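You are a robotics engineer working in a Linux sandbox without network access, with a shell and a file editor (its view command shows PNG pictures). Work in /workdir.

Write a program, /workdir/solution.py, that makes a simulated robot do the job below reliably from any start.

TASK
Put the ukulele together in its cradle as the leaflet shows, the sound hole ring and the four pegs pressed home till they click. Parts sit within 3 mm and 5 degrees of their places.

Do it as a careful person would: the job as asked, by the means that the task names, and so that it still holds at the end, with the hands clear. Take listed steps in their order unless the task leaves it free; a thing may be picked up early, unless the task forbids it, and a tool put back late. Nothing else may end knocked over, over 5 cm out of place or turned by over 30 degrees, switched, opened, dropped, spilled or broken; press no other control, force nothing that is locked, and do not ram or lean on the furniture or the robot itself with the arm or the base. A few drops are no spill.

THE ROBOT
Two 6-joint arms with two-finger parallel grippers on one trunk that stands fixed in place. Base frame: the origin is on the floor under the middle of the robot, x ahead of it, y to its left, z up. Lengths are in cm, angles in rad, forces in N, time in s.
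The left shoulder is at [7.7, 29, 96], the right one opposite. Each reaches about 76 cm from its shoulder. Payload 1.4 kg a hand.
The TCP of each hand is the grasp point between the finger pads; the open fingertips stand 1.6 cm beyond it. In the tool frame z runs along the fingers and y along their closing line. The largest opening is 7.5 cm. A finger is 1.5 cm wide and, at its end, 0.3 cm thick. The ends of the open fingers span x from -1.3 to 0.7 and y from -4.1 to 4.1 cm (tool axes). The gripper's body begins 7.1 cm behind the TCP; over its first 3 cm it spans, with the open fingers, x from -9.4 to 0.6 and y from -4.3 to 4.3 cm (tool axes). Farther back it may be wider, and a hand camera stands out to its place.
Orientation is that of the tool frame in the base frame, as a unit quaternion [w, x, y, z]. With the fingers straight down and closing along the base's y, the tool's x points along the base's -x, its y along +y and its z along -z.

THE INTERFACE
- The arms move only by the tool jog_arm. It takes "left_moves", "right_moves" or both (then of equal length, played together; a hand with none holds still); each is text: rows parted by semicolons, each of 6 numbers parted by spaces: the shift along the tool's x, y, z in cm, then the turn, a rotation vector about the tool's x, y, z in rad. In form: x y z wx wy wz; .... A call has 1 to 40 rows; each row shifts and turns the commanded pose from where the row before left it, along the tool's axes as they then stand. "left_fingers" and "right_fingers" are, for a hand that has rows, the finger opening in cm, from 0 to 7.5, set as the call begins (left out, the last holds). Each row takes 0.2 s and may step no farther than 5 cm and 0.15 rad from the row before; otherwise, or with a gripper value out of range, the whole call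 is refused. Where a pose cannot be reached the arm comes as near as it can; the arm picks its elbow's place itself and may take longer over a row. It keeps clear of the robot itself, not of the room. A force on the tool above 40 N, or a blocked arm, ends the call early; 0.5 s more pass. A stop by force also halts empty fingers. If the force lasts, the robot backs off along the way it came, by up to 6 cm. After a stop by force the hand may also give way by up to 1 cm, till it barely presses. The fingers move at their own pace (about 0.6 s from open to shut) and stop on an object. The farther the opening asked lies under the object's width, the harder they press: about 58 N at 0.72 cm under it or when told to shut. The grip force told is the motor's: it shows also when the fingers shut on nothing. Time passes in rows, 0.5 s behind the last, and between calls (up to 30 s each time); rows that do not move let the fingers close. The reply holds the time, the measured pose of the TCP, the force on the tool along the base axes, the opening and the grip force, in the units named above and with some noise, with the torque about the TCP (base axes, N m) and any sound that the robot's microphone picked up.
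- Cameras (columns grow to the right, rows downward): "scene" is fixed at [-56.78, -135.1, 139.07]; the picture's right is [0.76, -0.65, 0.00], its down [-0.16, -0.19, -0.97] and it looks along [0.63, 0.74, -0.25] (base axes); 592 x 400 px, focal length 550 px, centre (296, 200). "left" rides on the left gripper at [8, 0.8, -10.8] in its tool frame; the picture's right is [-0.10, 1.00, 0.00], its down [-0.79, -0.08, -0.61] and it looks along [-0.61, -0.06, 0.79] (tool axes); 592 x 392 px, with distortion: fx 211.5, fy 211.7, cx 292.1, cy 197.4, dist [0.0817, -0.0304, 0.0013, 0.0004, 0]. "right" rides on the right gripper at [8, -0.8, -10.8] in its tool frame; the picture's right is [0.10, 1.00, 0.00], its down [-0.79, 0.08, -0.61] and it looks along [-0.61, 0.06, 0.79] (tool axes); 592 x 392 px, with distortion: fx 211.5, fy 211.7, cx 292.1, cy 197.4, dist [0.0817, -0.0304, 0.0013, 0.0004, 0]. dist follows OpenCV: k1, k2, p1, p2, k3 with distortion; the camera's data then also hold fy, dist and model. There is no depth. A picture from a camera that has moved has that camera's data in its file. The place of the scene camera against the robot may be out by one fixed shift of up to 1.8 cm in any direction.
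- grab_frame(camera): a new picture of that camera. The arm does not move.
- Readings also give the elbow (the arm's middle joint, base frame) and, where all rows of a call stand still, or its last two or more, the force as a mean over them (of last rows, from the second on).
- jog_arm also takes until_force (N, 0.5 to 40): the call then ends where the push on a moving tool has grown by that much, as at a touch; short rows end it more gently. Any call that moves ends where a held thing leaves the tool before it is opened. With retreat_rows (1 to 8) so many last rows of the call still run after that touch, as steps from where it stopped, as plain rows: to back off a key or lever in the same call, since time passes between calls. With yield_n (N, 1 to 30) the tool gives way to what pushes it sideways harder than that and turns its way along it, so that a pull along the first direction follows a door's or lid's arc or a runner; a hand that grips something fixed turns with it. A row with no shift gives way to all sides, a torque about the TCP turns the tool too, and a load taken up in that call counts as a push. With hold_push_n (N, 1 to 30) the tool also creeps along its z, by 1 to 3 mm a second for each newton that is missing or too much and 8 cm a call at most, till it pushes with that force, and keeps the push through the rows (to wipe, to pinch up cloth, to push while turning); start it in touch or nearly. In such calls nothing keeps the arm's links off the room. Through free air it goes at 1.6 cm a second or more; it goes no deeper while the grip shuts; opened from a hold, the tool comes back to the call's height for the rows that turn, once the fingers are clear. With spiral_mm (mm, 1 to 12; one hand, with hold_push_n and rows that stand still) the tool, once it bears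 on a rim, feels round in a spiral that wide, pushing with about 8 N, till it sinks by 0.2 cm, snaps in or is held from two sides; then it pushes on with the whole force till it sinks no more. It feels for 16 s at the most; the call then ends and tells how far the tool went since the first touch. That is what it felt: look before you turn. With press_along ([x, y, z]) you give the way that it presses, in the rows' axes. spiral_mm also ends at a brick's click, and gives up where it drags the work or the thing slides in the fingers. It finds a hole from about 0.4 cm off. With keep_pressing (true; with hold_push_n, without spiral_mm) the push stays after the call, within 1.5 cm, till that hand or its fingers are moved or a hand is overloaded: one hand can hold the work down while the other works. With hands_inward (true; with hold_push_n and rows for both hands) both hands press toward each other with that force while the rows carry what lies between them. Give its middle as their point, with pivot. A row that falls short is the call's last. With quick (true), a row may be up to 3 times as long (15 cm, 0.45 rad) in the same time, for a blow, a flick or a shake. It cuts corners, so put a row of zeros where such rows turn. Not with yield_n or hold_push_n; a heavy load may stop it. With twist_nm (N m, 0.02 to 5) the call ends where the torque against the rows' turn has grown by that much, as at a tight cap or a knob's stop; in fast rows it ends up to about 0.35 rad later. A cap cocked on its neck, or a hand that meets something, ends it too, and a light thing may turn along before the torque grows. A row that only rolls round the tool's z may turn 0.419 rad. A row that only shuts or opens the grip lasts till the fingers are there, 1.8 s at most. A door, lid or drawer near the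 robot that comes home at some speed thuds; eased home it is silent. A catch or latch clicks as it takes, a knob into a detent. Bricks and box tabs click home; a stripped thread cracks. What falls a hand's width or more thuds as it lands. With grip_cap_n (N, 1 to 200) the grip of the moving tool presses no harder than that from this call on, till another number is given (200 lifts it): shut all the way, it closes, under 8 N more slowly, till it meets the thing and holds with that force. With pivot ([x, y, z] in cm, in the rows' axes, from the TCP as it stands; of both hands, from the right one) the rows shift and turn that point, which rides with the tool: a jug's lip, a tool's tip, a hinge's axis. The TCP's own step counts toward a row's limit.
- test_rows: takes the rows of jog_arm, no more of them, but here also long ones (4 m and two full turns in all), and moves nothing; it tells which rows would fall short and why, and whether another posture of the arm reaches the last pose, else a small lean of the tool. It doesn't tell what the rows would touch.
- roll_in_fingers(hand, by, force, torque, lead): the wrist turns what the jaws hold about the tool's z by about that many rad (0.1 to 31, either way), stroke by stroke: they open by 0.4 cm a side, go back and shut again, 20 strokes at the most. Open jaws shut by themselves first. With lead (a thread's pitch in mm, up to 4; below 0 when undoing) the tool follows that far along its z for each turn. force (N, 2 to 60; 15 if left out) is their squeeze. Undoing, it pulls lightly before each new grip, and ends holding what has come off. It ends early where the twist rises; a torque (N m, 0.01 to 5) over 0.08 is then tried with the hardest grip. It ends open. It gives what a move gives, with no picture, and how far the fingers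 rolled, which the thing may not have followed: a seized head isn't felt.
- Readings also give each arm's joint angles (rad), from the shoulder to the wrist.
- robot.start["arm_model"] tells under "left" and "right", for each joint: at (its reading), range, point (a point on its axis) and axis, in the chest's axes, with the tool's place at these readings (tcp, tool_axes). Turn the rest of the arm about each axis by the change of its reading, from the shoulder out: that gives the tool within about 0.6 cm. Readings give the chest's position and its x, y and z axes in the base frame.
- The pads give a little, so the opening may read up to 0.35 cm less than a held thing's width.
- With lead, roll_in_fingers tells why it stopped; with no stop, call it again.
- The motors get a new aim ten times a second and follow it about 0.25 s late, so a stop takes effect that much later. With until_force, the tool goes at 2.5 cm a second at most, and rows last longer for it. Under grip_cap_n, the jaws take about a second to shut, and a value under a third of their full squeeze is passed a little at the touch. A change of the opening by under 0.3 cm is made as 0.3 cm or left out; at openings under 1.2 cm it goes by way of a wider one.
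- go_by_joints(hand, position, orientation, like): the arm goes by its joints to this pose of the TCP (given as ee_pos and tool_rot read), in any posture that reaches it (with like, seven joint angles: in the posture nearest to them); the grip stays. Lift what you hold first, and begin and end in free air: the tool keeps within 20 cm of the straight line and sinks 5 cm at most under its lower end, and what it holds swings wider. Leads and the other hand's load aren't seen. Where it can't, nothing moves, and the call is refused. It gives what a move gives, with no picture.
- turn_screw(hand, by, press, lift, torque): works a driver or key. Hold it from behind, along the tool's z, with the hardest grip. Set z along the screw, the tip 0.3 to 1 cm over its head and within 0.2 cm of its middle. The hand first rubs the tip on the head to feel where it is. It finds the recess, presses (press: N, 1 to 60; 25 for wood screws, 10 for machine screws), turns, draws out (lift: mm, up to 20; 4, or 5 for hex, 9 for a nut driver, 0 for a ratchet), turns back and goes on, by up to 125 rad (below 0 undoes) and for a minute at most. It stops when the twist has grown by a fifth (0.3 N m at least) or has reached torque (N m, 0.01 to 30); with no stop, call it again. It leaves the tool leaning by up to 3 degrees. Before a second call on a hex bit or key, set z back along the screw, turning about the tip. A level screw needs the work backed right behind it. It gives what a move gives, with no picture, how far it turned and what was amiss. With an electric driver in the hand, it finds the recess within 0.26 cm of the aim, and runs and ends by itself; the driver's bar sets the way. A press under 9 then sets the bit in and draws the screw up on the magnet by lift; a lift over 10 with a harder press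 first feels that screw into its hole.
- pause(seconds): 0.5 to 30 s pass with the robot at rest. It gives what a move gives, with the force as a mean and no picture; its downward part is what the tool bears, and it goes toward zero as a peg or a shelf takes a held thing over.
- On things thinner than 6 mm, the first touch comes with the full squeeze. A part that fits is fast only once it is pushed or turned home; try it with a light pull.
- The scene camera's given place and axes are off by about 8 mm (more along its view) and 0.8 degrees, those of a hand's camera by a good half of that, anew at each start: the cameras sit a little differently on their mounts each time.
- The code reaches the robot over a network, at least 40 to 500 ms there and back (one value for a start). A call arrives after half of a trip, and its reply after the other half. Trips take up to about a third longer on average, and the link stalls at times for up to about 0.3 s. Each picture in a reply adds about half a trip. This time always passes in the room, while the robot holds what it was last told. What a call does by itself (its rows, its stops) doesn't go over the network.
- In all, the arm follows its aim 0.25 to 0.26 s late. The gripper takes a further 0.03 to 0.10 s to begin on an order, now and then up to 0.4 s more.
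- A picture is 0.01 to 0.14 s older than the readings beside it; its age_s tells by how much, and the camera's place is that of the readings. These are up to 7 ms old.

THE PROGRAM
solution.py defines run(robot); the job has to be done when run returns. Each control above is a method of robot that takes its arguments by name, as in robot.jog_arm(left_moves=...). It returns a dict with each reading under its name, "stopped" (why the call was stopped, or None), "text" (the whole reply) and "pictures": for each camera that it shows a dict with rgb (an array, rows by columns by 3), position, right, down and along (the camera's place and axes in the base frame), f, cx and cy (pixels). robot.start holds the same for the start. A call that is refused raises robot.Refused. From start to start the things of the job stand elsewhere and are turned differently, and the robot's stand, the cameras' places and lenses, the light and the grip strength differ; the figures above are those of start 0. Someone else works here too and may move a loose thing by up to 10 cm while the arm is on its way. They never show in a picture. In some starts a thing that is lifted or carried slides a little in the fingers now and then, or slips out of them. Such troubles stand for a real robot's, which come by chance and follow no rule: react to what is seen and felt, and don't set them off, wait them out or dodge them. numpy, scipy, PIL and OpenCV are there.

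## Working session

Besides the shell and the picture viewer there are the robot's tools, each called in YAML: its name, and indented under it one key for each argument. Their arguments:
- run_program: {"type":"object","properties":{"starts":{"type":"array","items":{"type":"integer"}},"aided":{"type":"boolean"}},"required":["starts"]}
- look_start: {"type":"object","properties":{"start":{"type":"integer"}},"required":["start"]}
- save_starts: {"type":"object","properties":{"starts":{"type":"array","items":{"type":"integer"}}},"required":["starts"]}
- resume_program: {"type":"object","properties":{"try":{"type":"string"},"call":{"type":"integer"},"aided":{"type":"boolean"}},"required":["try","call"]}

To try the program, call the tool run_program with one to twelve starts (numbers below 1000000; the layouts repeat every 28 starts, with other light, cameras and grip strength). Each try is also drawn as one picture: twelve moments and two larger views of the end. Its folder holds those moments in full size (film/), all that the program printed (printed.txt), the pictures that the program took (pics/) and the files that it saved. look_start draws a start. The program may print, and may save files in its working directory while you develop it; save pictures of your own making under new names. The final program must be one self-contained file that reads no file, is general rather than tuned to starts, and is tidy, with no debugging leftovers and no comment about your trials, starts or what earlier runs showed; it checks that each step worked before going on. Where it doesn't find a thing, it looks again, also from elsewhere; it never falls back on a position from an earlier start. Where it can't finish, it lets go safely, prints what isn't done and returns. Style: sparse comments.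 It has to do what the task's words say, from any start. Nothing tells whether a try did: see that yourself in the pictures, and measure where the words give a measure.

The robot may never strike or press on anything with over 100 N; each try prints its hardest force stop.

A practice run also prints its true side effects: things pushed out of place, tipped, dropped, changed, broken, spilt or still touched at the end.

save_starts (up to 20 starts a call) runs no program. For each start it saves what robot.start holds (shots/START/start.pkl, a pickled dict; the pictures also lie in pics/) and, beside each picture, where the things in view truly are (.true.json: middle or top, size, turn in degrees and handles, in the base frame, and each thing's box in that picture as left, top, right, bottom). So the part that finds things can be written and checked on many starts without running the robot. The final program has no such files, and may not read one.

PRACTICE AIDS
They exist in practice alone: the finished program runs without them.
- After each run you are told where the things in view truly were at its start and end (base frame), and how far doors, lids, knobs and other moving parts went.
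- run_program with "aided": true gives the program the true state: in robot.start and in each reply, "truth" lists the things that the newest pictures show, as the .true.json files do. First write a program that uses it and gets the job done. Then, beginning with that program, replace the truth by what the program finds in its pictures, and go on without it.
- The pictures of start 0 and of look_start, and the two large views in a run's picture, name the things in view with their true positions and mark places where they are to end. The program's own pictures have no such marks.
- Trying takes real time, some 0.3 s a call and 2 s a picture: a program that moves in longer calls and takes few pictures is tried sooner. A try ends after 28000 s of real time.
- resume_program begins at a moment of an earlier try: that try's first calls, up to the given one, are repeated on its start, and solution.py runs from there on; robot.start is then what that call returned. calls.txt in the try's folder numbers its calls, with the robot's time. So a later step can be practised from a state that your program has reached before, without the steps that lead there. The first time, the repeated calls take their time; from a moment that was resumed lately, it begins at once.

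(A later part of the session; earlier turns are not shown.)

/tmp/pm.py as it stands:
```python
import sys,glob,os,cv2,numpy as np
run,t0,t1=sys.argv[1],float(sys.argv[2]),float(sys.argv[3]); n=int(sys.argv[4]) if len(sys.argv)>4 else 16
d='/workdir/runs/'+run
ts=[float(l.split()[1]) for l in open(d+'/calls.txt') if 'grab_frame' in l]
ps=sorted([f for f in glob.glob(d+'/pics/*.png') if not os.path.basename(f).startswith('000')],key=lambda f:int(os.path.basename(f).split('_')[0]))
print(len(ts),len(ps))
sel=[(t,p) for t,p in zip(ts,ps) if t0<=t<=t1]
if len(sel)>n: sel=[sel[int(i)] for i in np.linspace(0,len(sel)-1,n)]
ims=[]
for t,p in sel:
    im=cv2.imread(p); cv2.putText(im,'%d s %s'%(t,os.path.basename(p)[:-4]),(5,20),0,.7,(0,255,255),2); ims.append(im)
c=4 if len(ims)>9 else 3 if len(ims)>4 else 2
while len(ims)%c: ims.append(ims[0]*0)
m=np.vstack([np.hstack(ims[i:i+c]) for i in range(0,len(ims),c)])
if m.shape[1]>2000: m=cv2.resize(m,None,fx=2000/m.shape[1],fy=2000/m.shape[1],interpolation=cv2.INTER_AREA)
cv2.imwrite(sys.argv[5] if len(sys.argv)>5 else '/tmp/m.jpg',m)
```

View /tmp/m2.jpg

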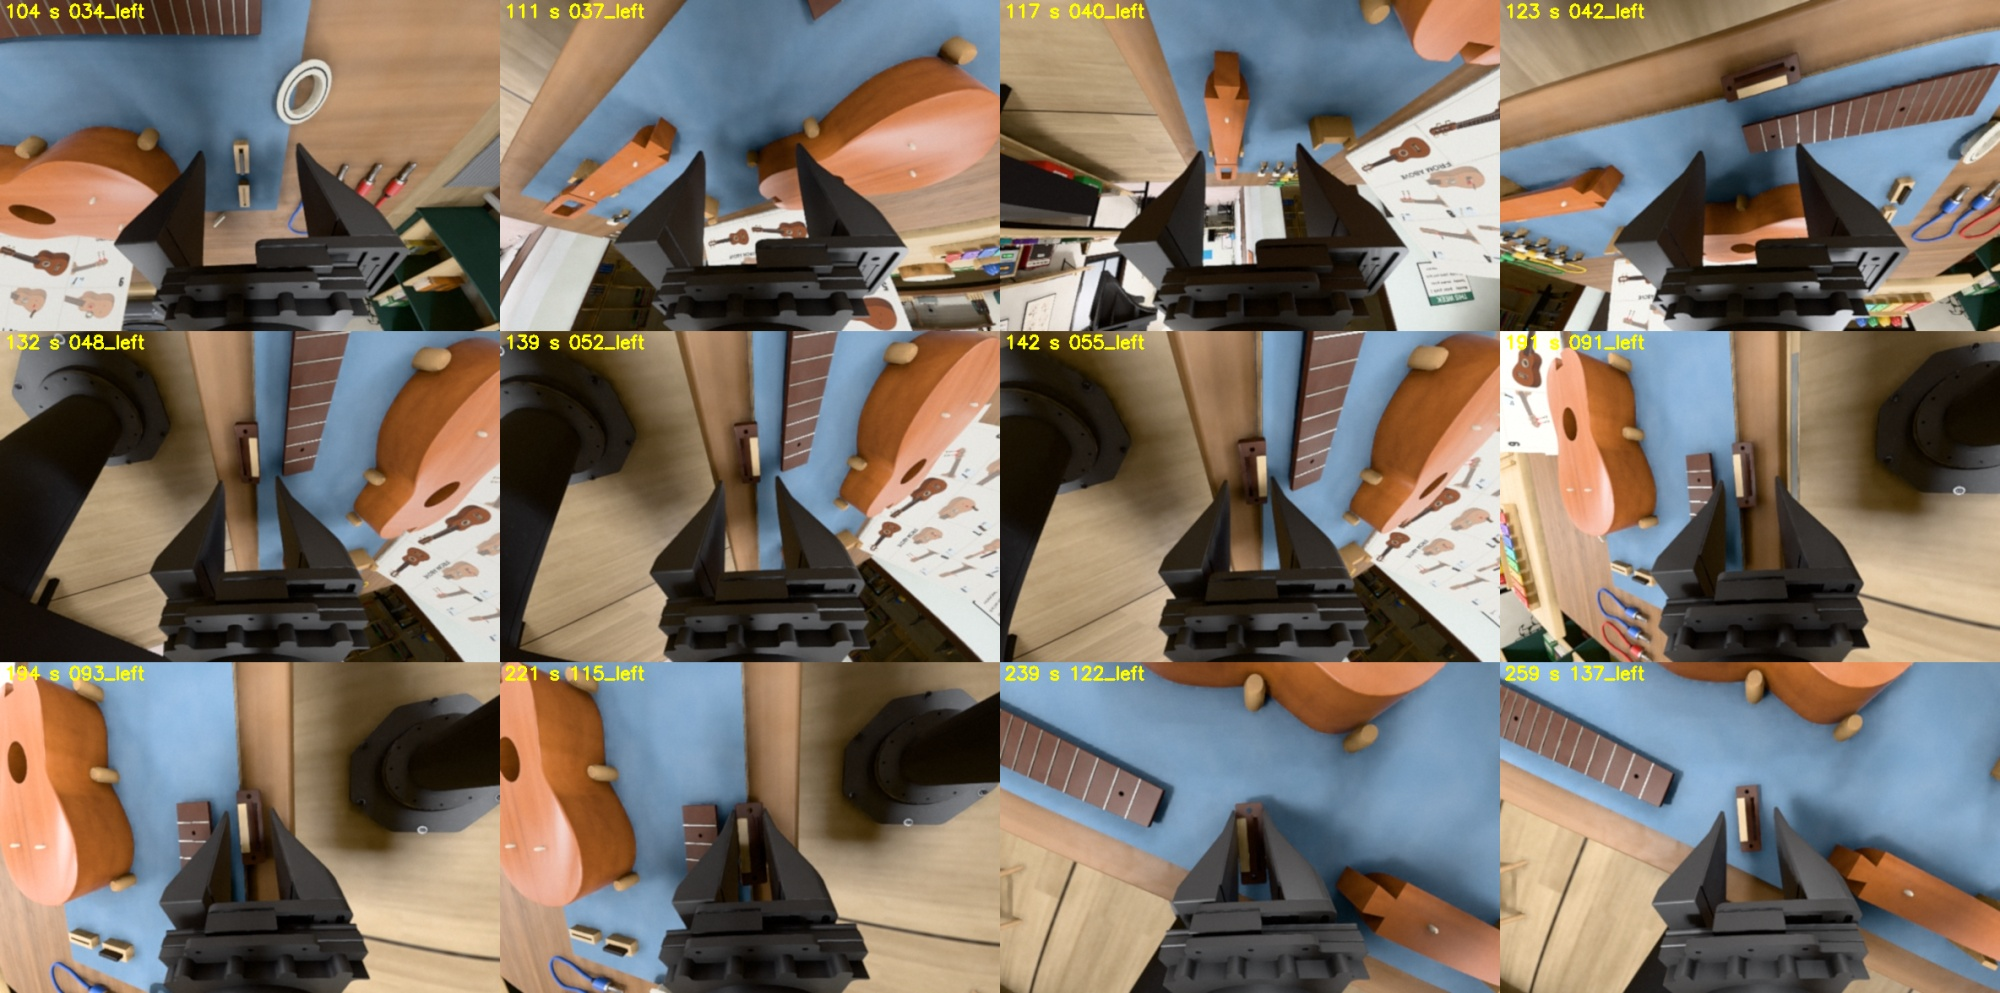

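View /tmp/m3.jpg

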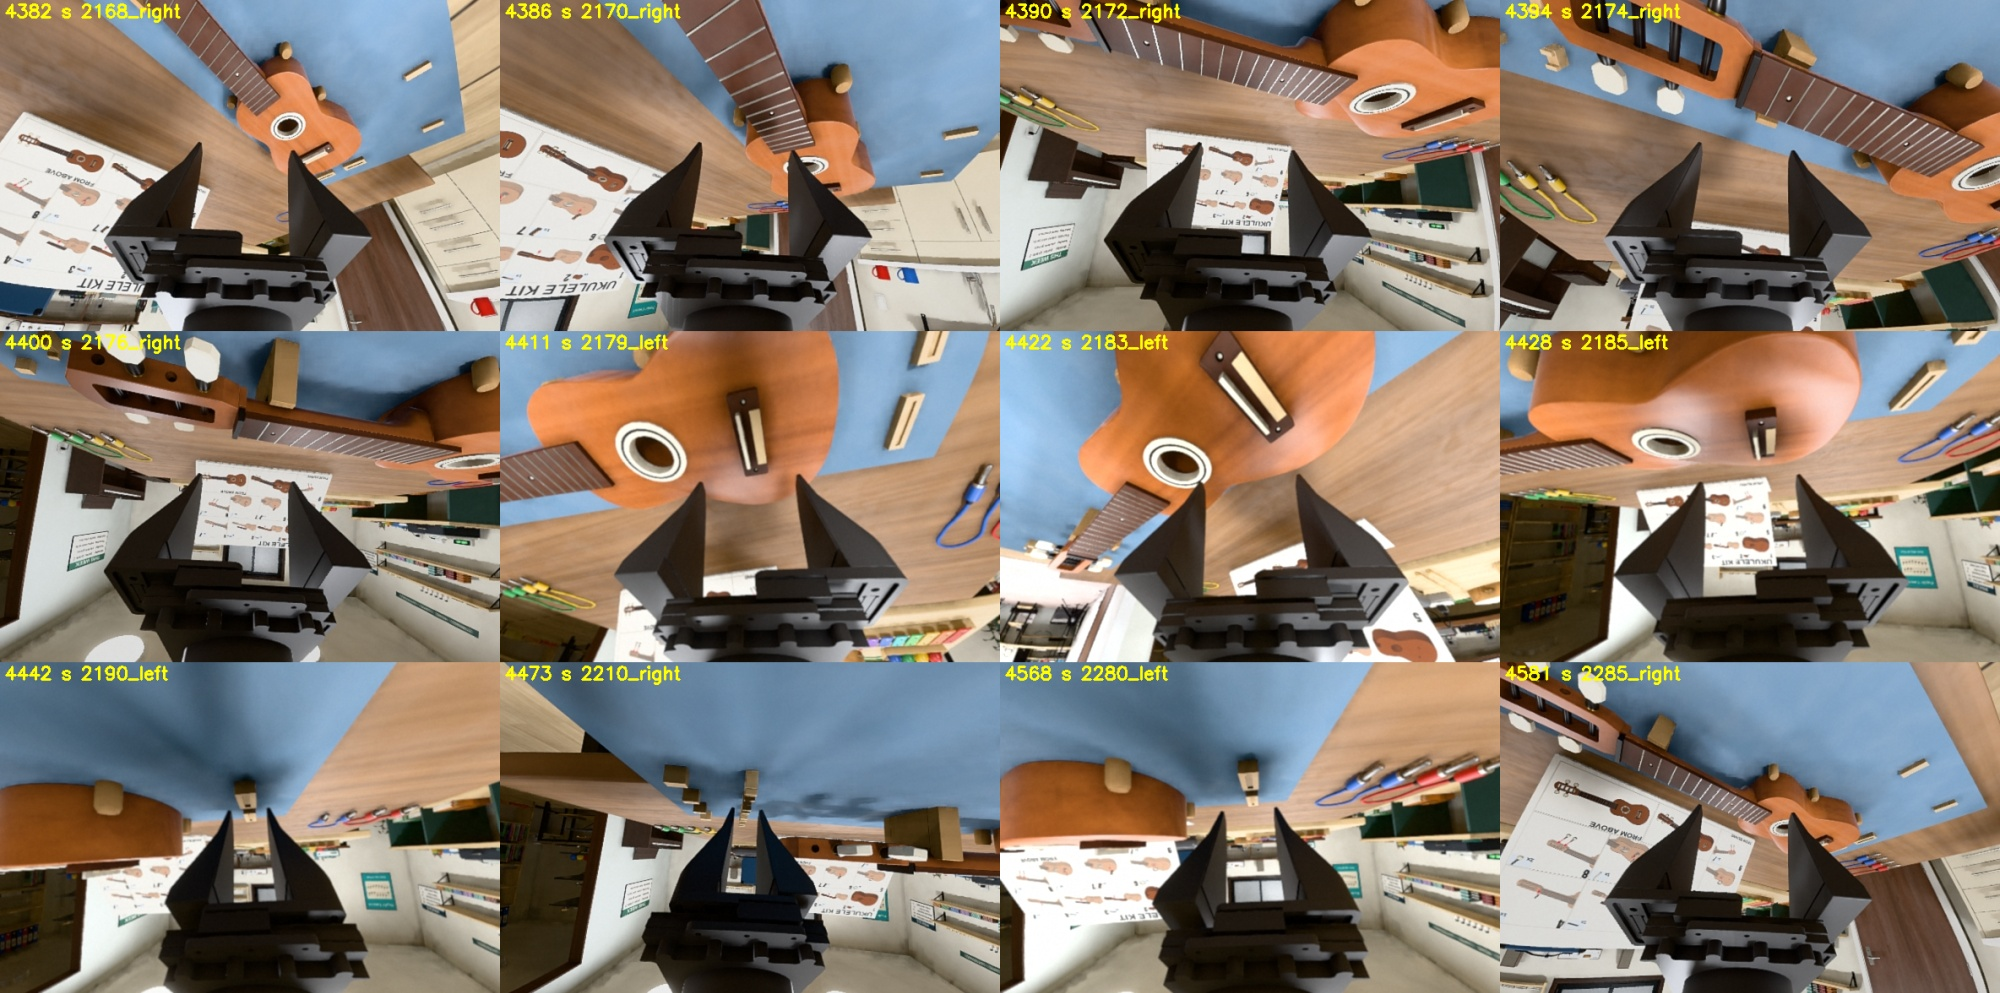

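```bash
cd /workdir/runs; python /tmp/pm.py 052_start1011 186 262 4 /tmp/m1.jpg; python /tmp/pm.py 052_start1026 1700 2082 20 /tmp/m2.jpg; python /tmp/pm.py 052_start1026 3480 3700 16 /tmp/m3.jpg; sed -n 1,130p /workdir/dev/src/e_find.py
```

```text
254 254
356 356
356 356
# ---------------------------------------------------------------- finding

def rays_of(view, stride):
    height, width = view.rgb.shape[:2]
    pixels = np.stack(np.meshgrid(np.arange(0, width, stride), np.arange(0, height, stride)), -1).astype(float)
    camera = np.array([[view.f[0], 0, view.centre[0]], [0, view.f[1], view.centre[1]], [0, 0, 1]])
    return cv2.undistortPoints(pixels.reshape(-1, 1, 2), camera, np.array(view.dist, float)).reshape(pixels.shape)


def sampled(view, image, points):
    """The image's values where points in the camera's axes show; zero outside."""
    u = points[..., :2] / np.maximum(points[..., 2:], .1)
    return cv2.remap(image.astype(np.float32), view.pixels(u).astype(np.float32), None, cv2.INTER_LINEAR)


def align_by_colour(view, hand, seed):
    """Brings a view that is far off near enough for the edges to take over."""
    cost, u = view.cost[:, ::8, ::8], rays_of(view, 8).reshape(-1, 2)
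    rays = np.c_[u, np.ones(len(u))].astype(np.float32)
    chosen = np.isinf(view.cast(hand, u)[0]) & (unit(rays) @ (view.T @ view.mount)[2, :3] < -.3) & (cost.min(0) < 8).ravel()
    material, rays = cost.argmin(0).ravel()[chosen], rays[chosen]
    on_felt = np.select([material == FELT, np.isin(material, (WOOD, DARK))], [1, -.05], -.4)
    on_body = np.select([material == FELT, material == WOOD], [-1, .6], 0)
    random, cov = np.random.default_rng(seed), view.cov
    for blur in np.geomspace(2, .3, 12):
        guesses = random.multivariate_normal(np.zeros(6), cov, 500)
        cameras = np.array([view.T @ step(guess) @ view.mount for guess in guesses], np.float32)
        way = np.moveaxis(cameras[:, :3, :3] @ rays.T, 1, 0)
        origin = cameras[:, :3, 3].T[..., None]
        (x, y), top = (origin[:2] + way[:2] * (z - origin[2]) / np.minimum(way[2], -.01) for z in (0, TOP))
        board = np.minimum(16 - abs(x + 6.5), 40 - abs(y + 14))
        body = np.max([r - np.hypot(p[0], p[1] - middle) for p in ((x, y), top) for middle, r in ((4.6, 7.5), (-6.3, 5.8))], 0)
        score = np.clip(board / blur, -1, 1) @ on_felt + np.clip(body / blur, -1, 1) @ on_body
        best = guesses[np.argsort(-score)[:30]]
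        view.T, cov = view.T @ step(best.mean(0)), np.cov(best.T) + .15 * cov


def agreement(result, things):
    count = sum(result[t][1] for t in things)
    return sum(result[t][0] * result[t][1] for t in things) / max(count, 1e-6), count


def unexplained(view, things, thin):
    """For each material, how much each pixel speaks for something of it that is not among the things.

    Thin parts are told by their contrast with the surroundings, which holds in the hand's shadow too.
    """
    u = rays_of(view, 2)
    depth, owner, material, _ = view.cast(things, u.reshape(-1, 2))
    full = lambda image: cv2.resize(image.reshape(u.shape[:2]).astype(np.uint8), view.rgb.shape[1::-1], interpolation=cv2.INTER_NEAREST)
    grown = lambda mask, size: cv2.dilate(full(mask), np.ones((size, size), np.uint8)) > 0
    if thin:
        light = np.uint8(np.log(cv2.GaussianBlur(view.rgb.sum(2), (0, 0), .5) + 18) * 38)
        contrast = [(light.astype(np.float32) - cv2.medianBlur(light, size)) / 38 for size in (19, 49)]
        brighter, darker = np.maximum(contrast[0], contrast[1] - .15), np.maximum(-contrast[0], -contrast[1] - .3)
        height = apply(view.T @ view.mount, np.c_[u.reshape(-1, 2), np.ones(len(depth))] * depth.clip(0, 999)[:, None])[:, 2]
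        bare = ~grown(~np.array([t.name in ('board', 'table', 'body') for t in things] + [False])[owner] | (height > 4), 4)
        _, patch, sizes, _ = cv2.connectedComponentsWithStats(np.uint8(view.cost[BONE] < 5))
        paper = cv2.dilate(np.uint8((patch > 0) & (sizes[patch, cv2.CC_STAT_AREA] > 2500)), np.ones((13, 13), np.uint8)) > 0
        return {BONE: np.clip(10 * brighter - .5, -2, 4) * (bare & ~paper), BLACK: np.clip(7 * darker - .5, -2, 4) * bare}
    known = np.full(view.rgb.shape[:2], 6, np.float32)
    for m in np.unique(material):
        known = np.where(grown(material == m, 3), np.minimum(known, view.cost[m]), known)
    return np.clip(known - view.cost, -3, 4) * ~full(np.isin(material, (HAND, ROOM))).astype(bool)


def template(shape, turn):
    """Points and materials of a lying part's upper faces, and points round it."""
    corners = shape.edges[:, 0] @ turn.T
    low, high = corners.min(0), corners.max(0)
    grid = np.stack(np.meshgrid(*[np.arange(low[k] - 1.25, high[k] + 1.3, .1) for k in (0, 1)]), -1)
    rays = np.c_[grid.reshape(-1, 2), np.full(grid[..., 0].size, -300.)]
    depth, face = shape.cast(300 * turn[2], rays @ turn)
    inside = np.isfinite(depth)
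    away = cv2.distanceTransform((~inside).reshape(grid.shape[:2]).astype(np.uint8), cv2.DIST_L2, 3).ravel()
    random = np.random.default_rng(0)
    top, around = (random.choice(np.flatnonzero(m), n) for m, n in ((inside, 110), ((away > 7) & (away < 11), 50)))
    materials = shape.materials[face[top]]
    return (np.c_[rays[top, :2], 300 * (1 - depth[top]) - low[2]], materials,
            np.c_[rays[around, :2], np.full(50, (high[2] - low[2]) / 2)], np.bincount(materials).argmax(), -low[2])


def kept_out(points, table, margin=0.):
    x, y = np.moveaxis((points - table[:2, 3]) @ table[:2, :2], -1, 0)
    return (x > 17.5) | np.any([(x0 < x) & (x < x1) & (y0 - margin < y) & (y < y1 + margin) for x0, x1, y0, y1, _ in KEEP_OUT], 0)


def candidates(view, evidence, shape, turn, floor, allowed, count):
    """The likeliest poses of a part that lies at some height, turned any way about the vertical."""
    cell, pad = .2, 160
    top, materials, around, main, rise = template(shape, turn)
    plan = np.stack(np.meshgrid(np.arange(-34, 32, cell), np.arange(-64, 42, cell), indexing='ij'), -1)
    to_camera, maps = inv(view.T @ view.mount), {}
    keys = [(m, z, 1) for m, z in zip(materials, np.round(2 * top[:, 2] - .4) / 2)] + [(main, z, -1) for z in around[:, 2]]
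    for m, z, sign in set(keys):
        seen = sampled(view, evidence[m], apply(to_camera, np.dstack([plan, np.full(plan.shape[:2], floor + z)])))
        maps[m, z, sign] = np.pad(seen / len(top) if sign > 0 else -.7 * np.maximum(seen, 0) / len(around), pad)
    size = norm(shape.high - shape.low)
    yaws, stride = np.arange(0, 360, 3 if size > 15 else 10) * DEG, 2 if size > 5 else 1
    score = np.zeros((len(yaws), *plan[::stride, ::stride].shape[:2]), np.float32)
    for total, yaw in zip(score, yaws):
        for key, (i, j) in zip(keys, np.round(np.r_[top, around] @ rot(yaw * Z)[:2].T / cell).astype(int) + pad):
            total += maps[key][i:i + plan.shape[0]:stride, j:j + plan.shape[1]:stride]
    score *= allowed(plan[::stride, ::stride])
    for _ in range(count):
        k, i, j = np.unravel_index(score.argmax(), score.shape)
        if score[k, i, j] < .3:
            return
        yield pose((*plan[stride * i, stride * j], floor + rise), rot(yaws[k] * Z) @ turn)
        score[np.cos(yaws - yaws[k]) > 0, max(i - 5, 0):i + 6, max(j - 5, 0):j + 6] = 0


def presence(view, things, part):
    """About 1 if the picture has the colours of the part and 0 if those behind it; and the share of it in view."""
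    corners = apply(view.frame(part), part.shape.edges[:, 0])
    u = np.clip(corners[:, :2] / np.maximum(corners[:, 2:], 1), -1.8, 1.8)
    grid = np.stack(np.meshgrid(*np.linspace(u.min(0) - .035, u.max(0) + .035, 80).T), -1)
    u, inside = grid.reshape(-1, 2), view.within(grid, 1).ravel()
    front, covered, _, colour = view.cast([part], u)
    back, _, material, behind = view.cast([t for t in things if t is not part], u)
    shown, seen = inside & (front < back + .05) & (covered == 0), view.colours(grid).reshape(-1, 3).clip(0)
    around = inside & (covered < 0) & ~np.isin(material, (HAND, ROOM, DARK))
    if shown.sum() < 5 or around.sum() < 20:
        return 0., 0.
    gain = np.median((seen[around] + 5) / (behind[around] + 5), 0)
    gain = np.sqrt(gain * gain.mean())
    wanted, found = (np.log((c + 25) / (behind[shown] + 25)) for c in (colour[shown], seen[shown] / gain))
    return (wanted * found).sum() / ((wanted ** 2).sum() + .01), shown.sum() / (covered == 0).sum()
```

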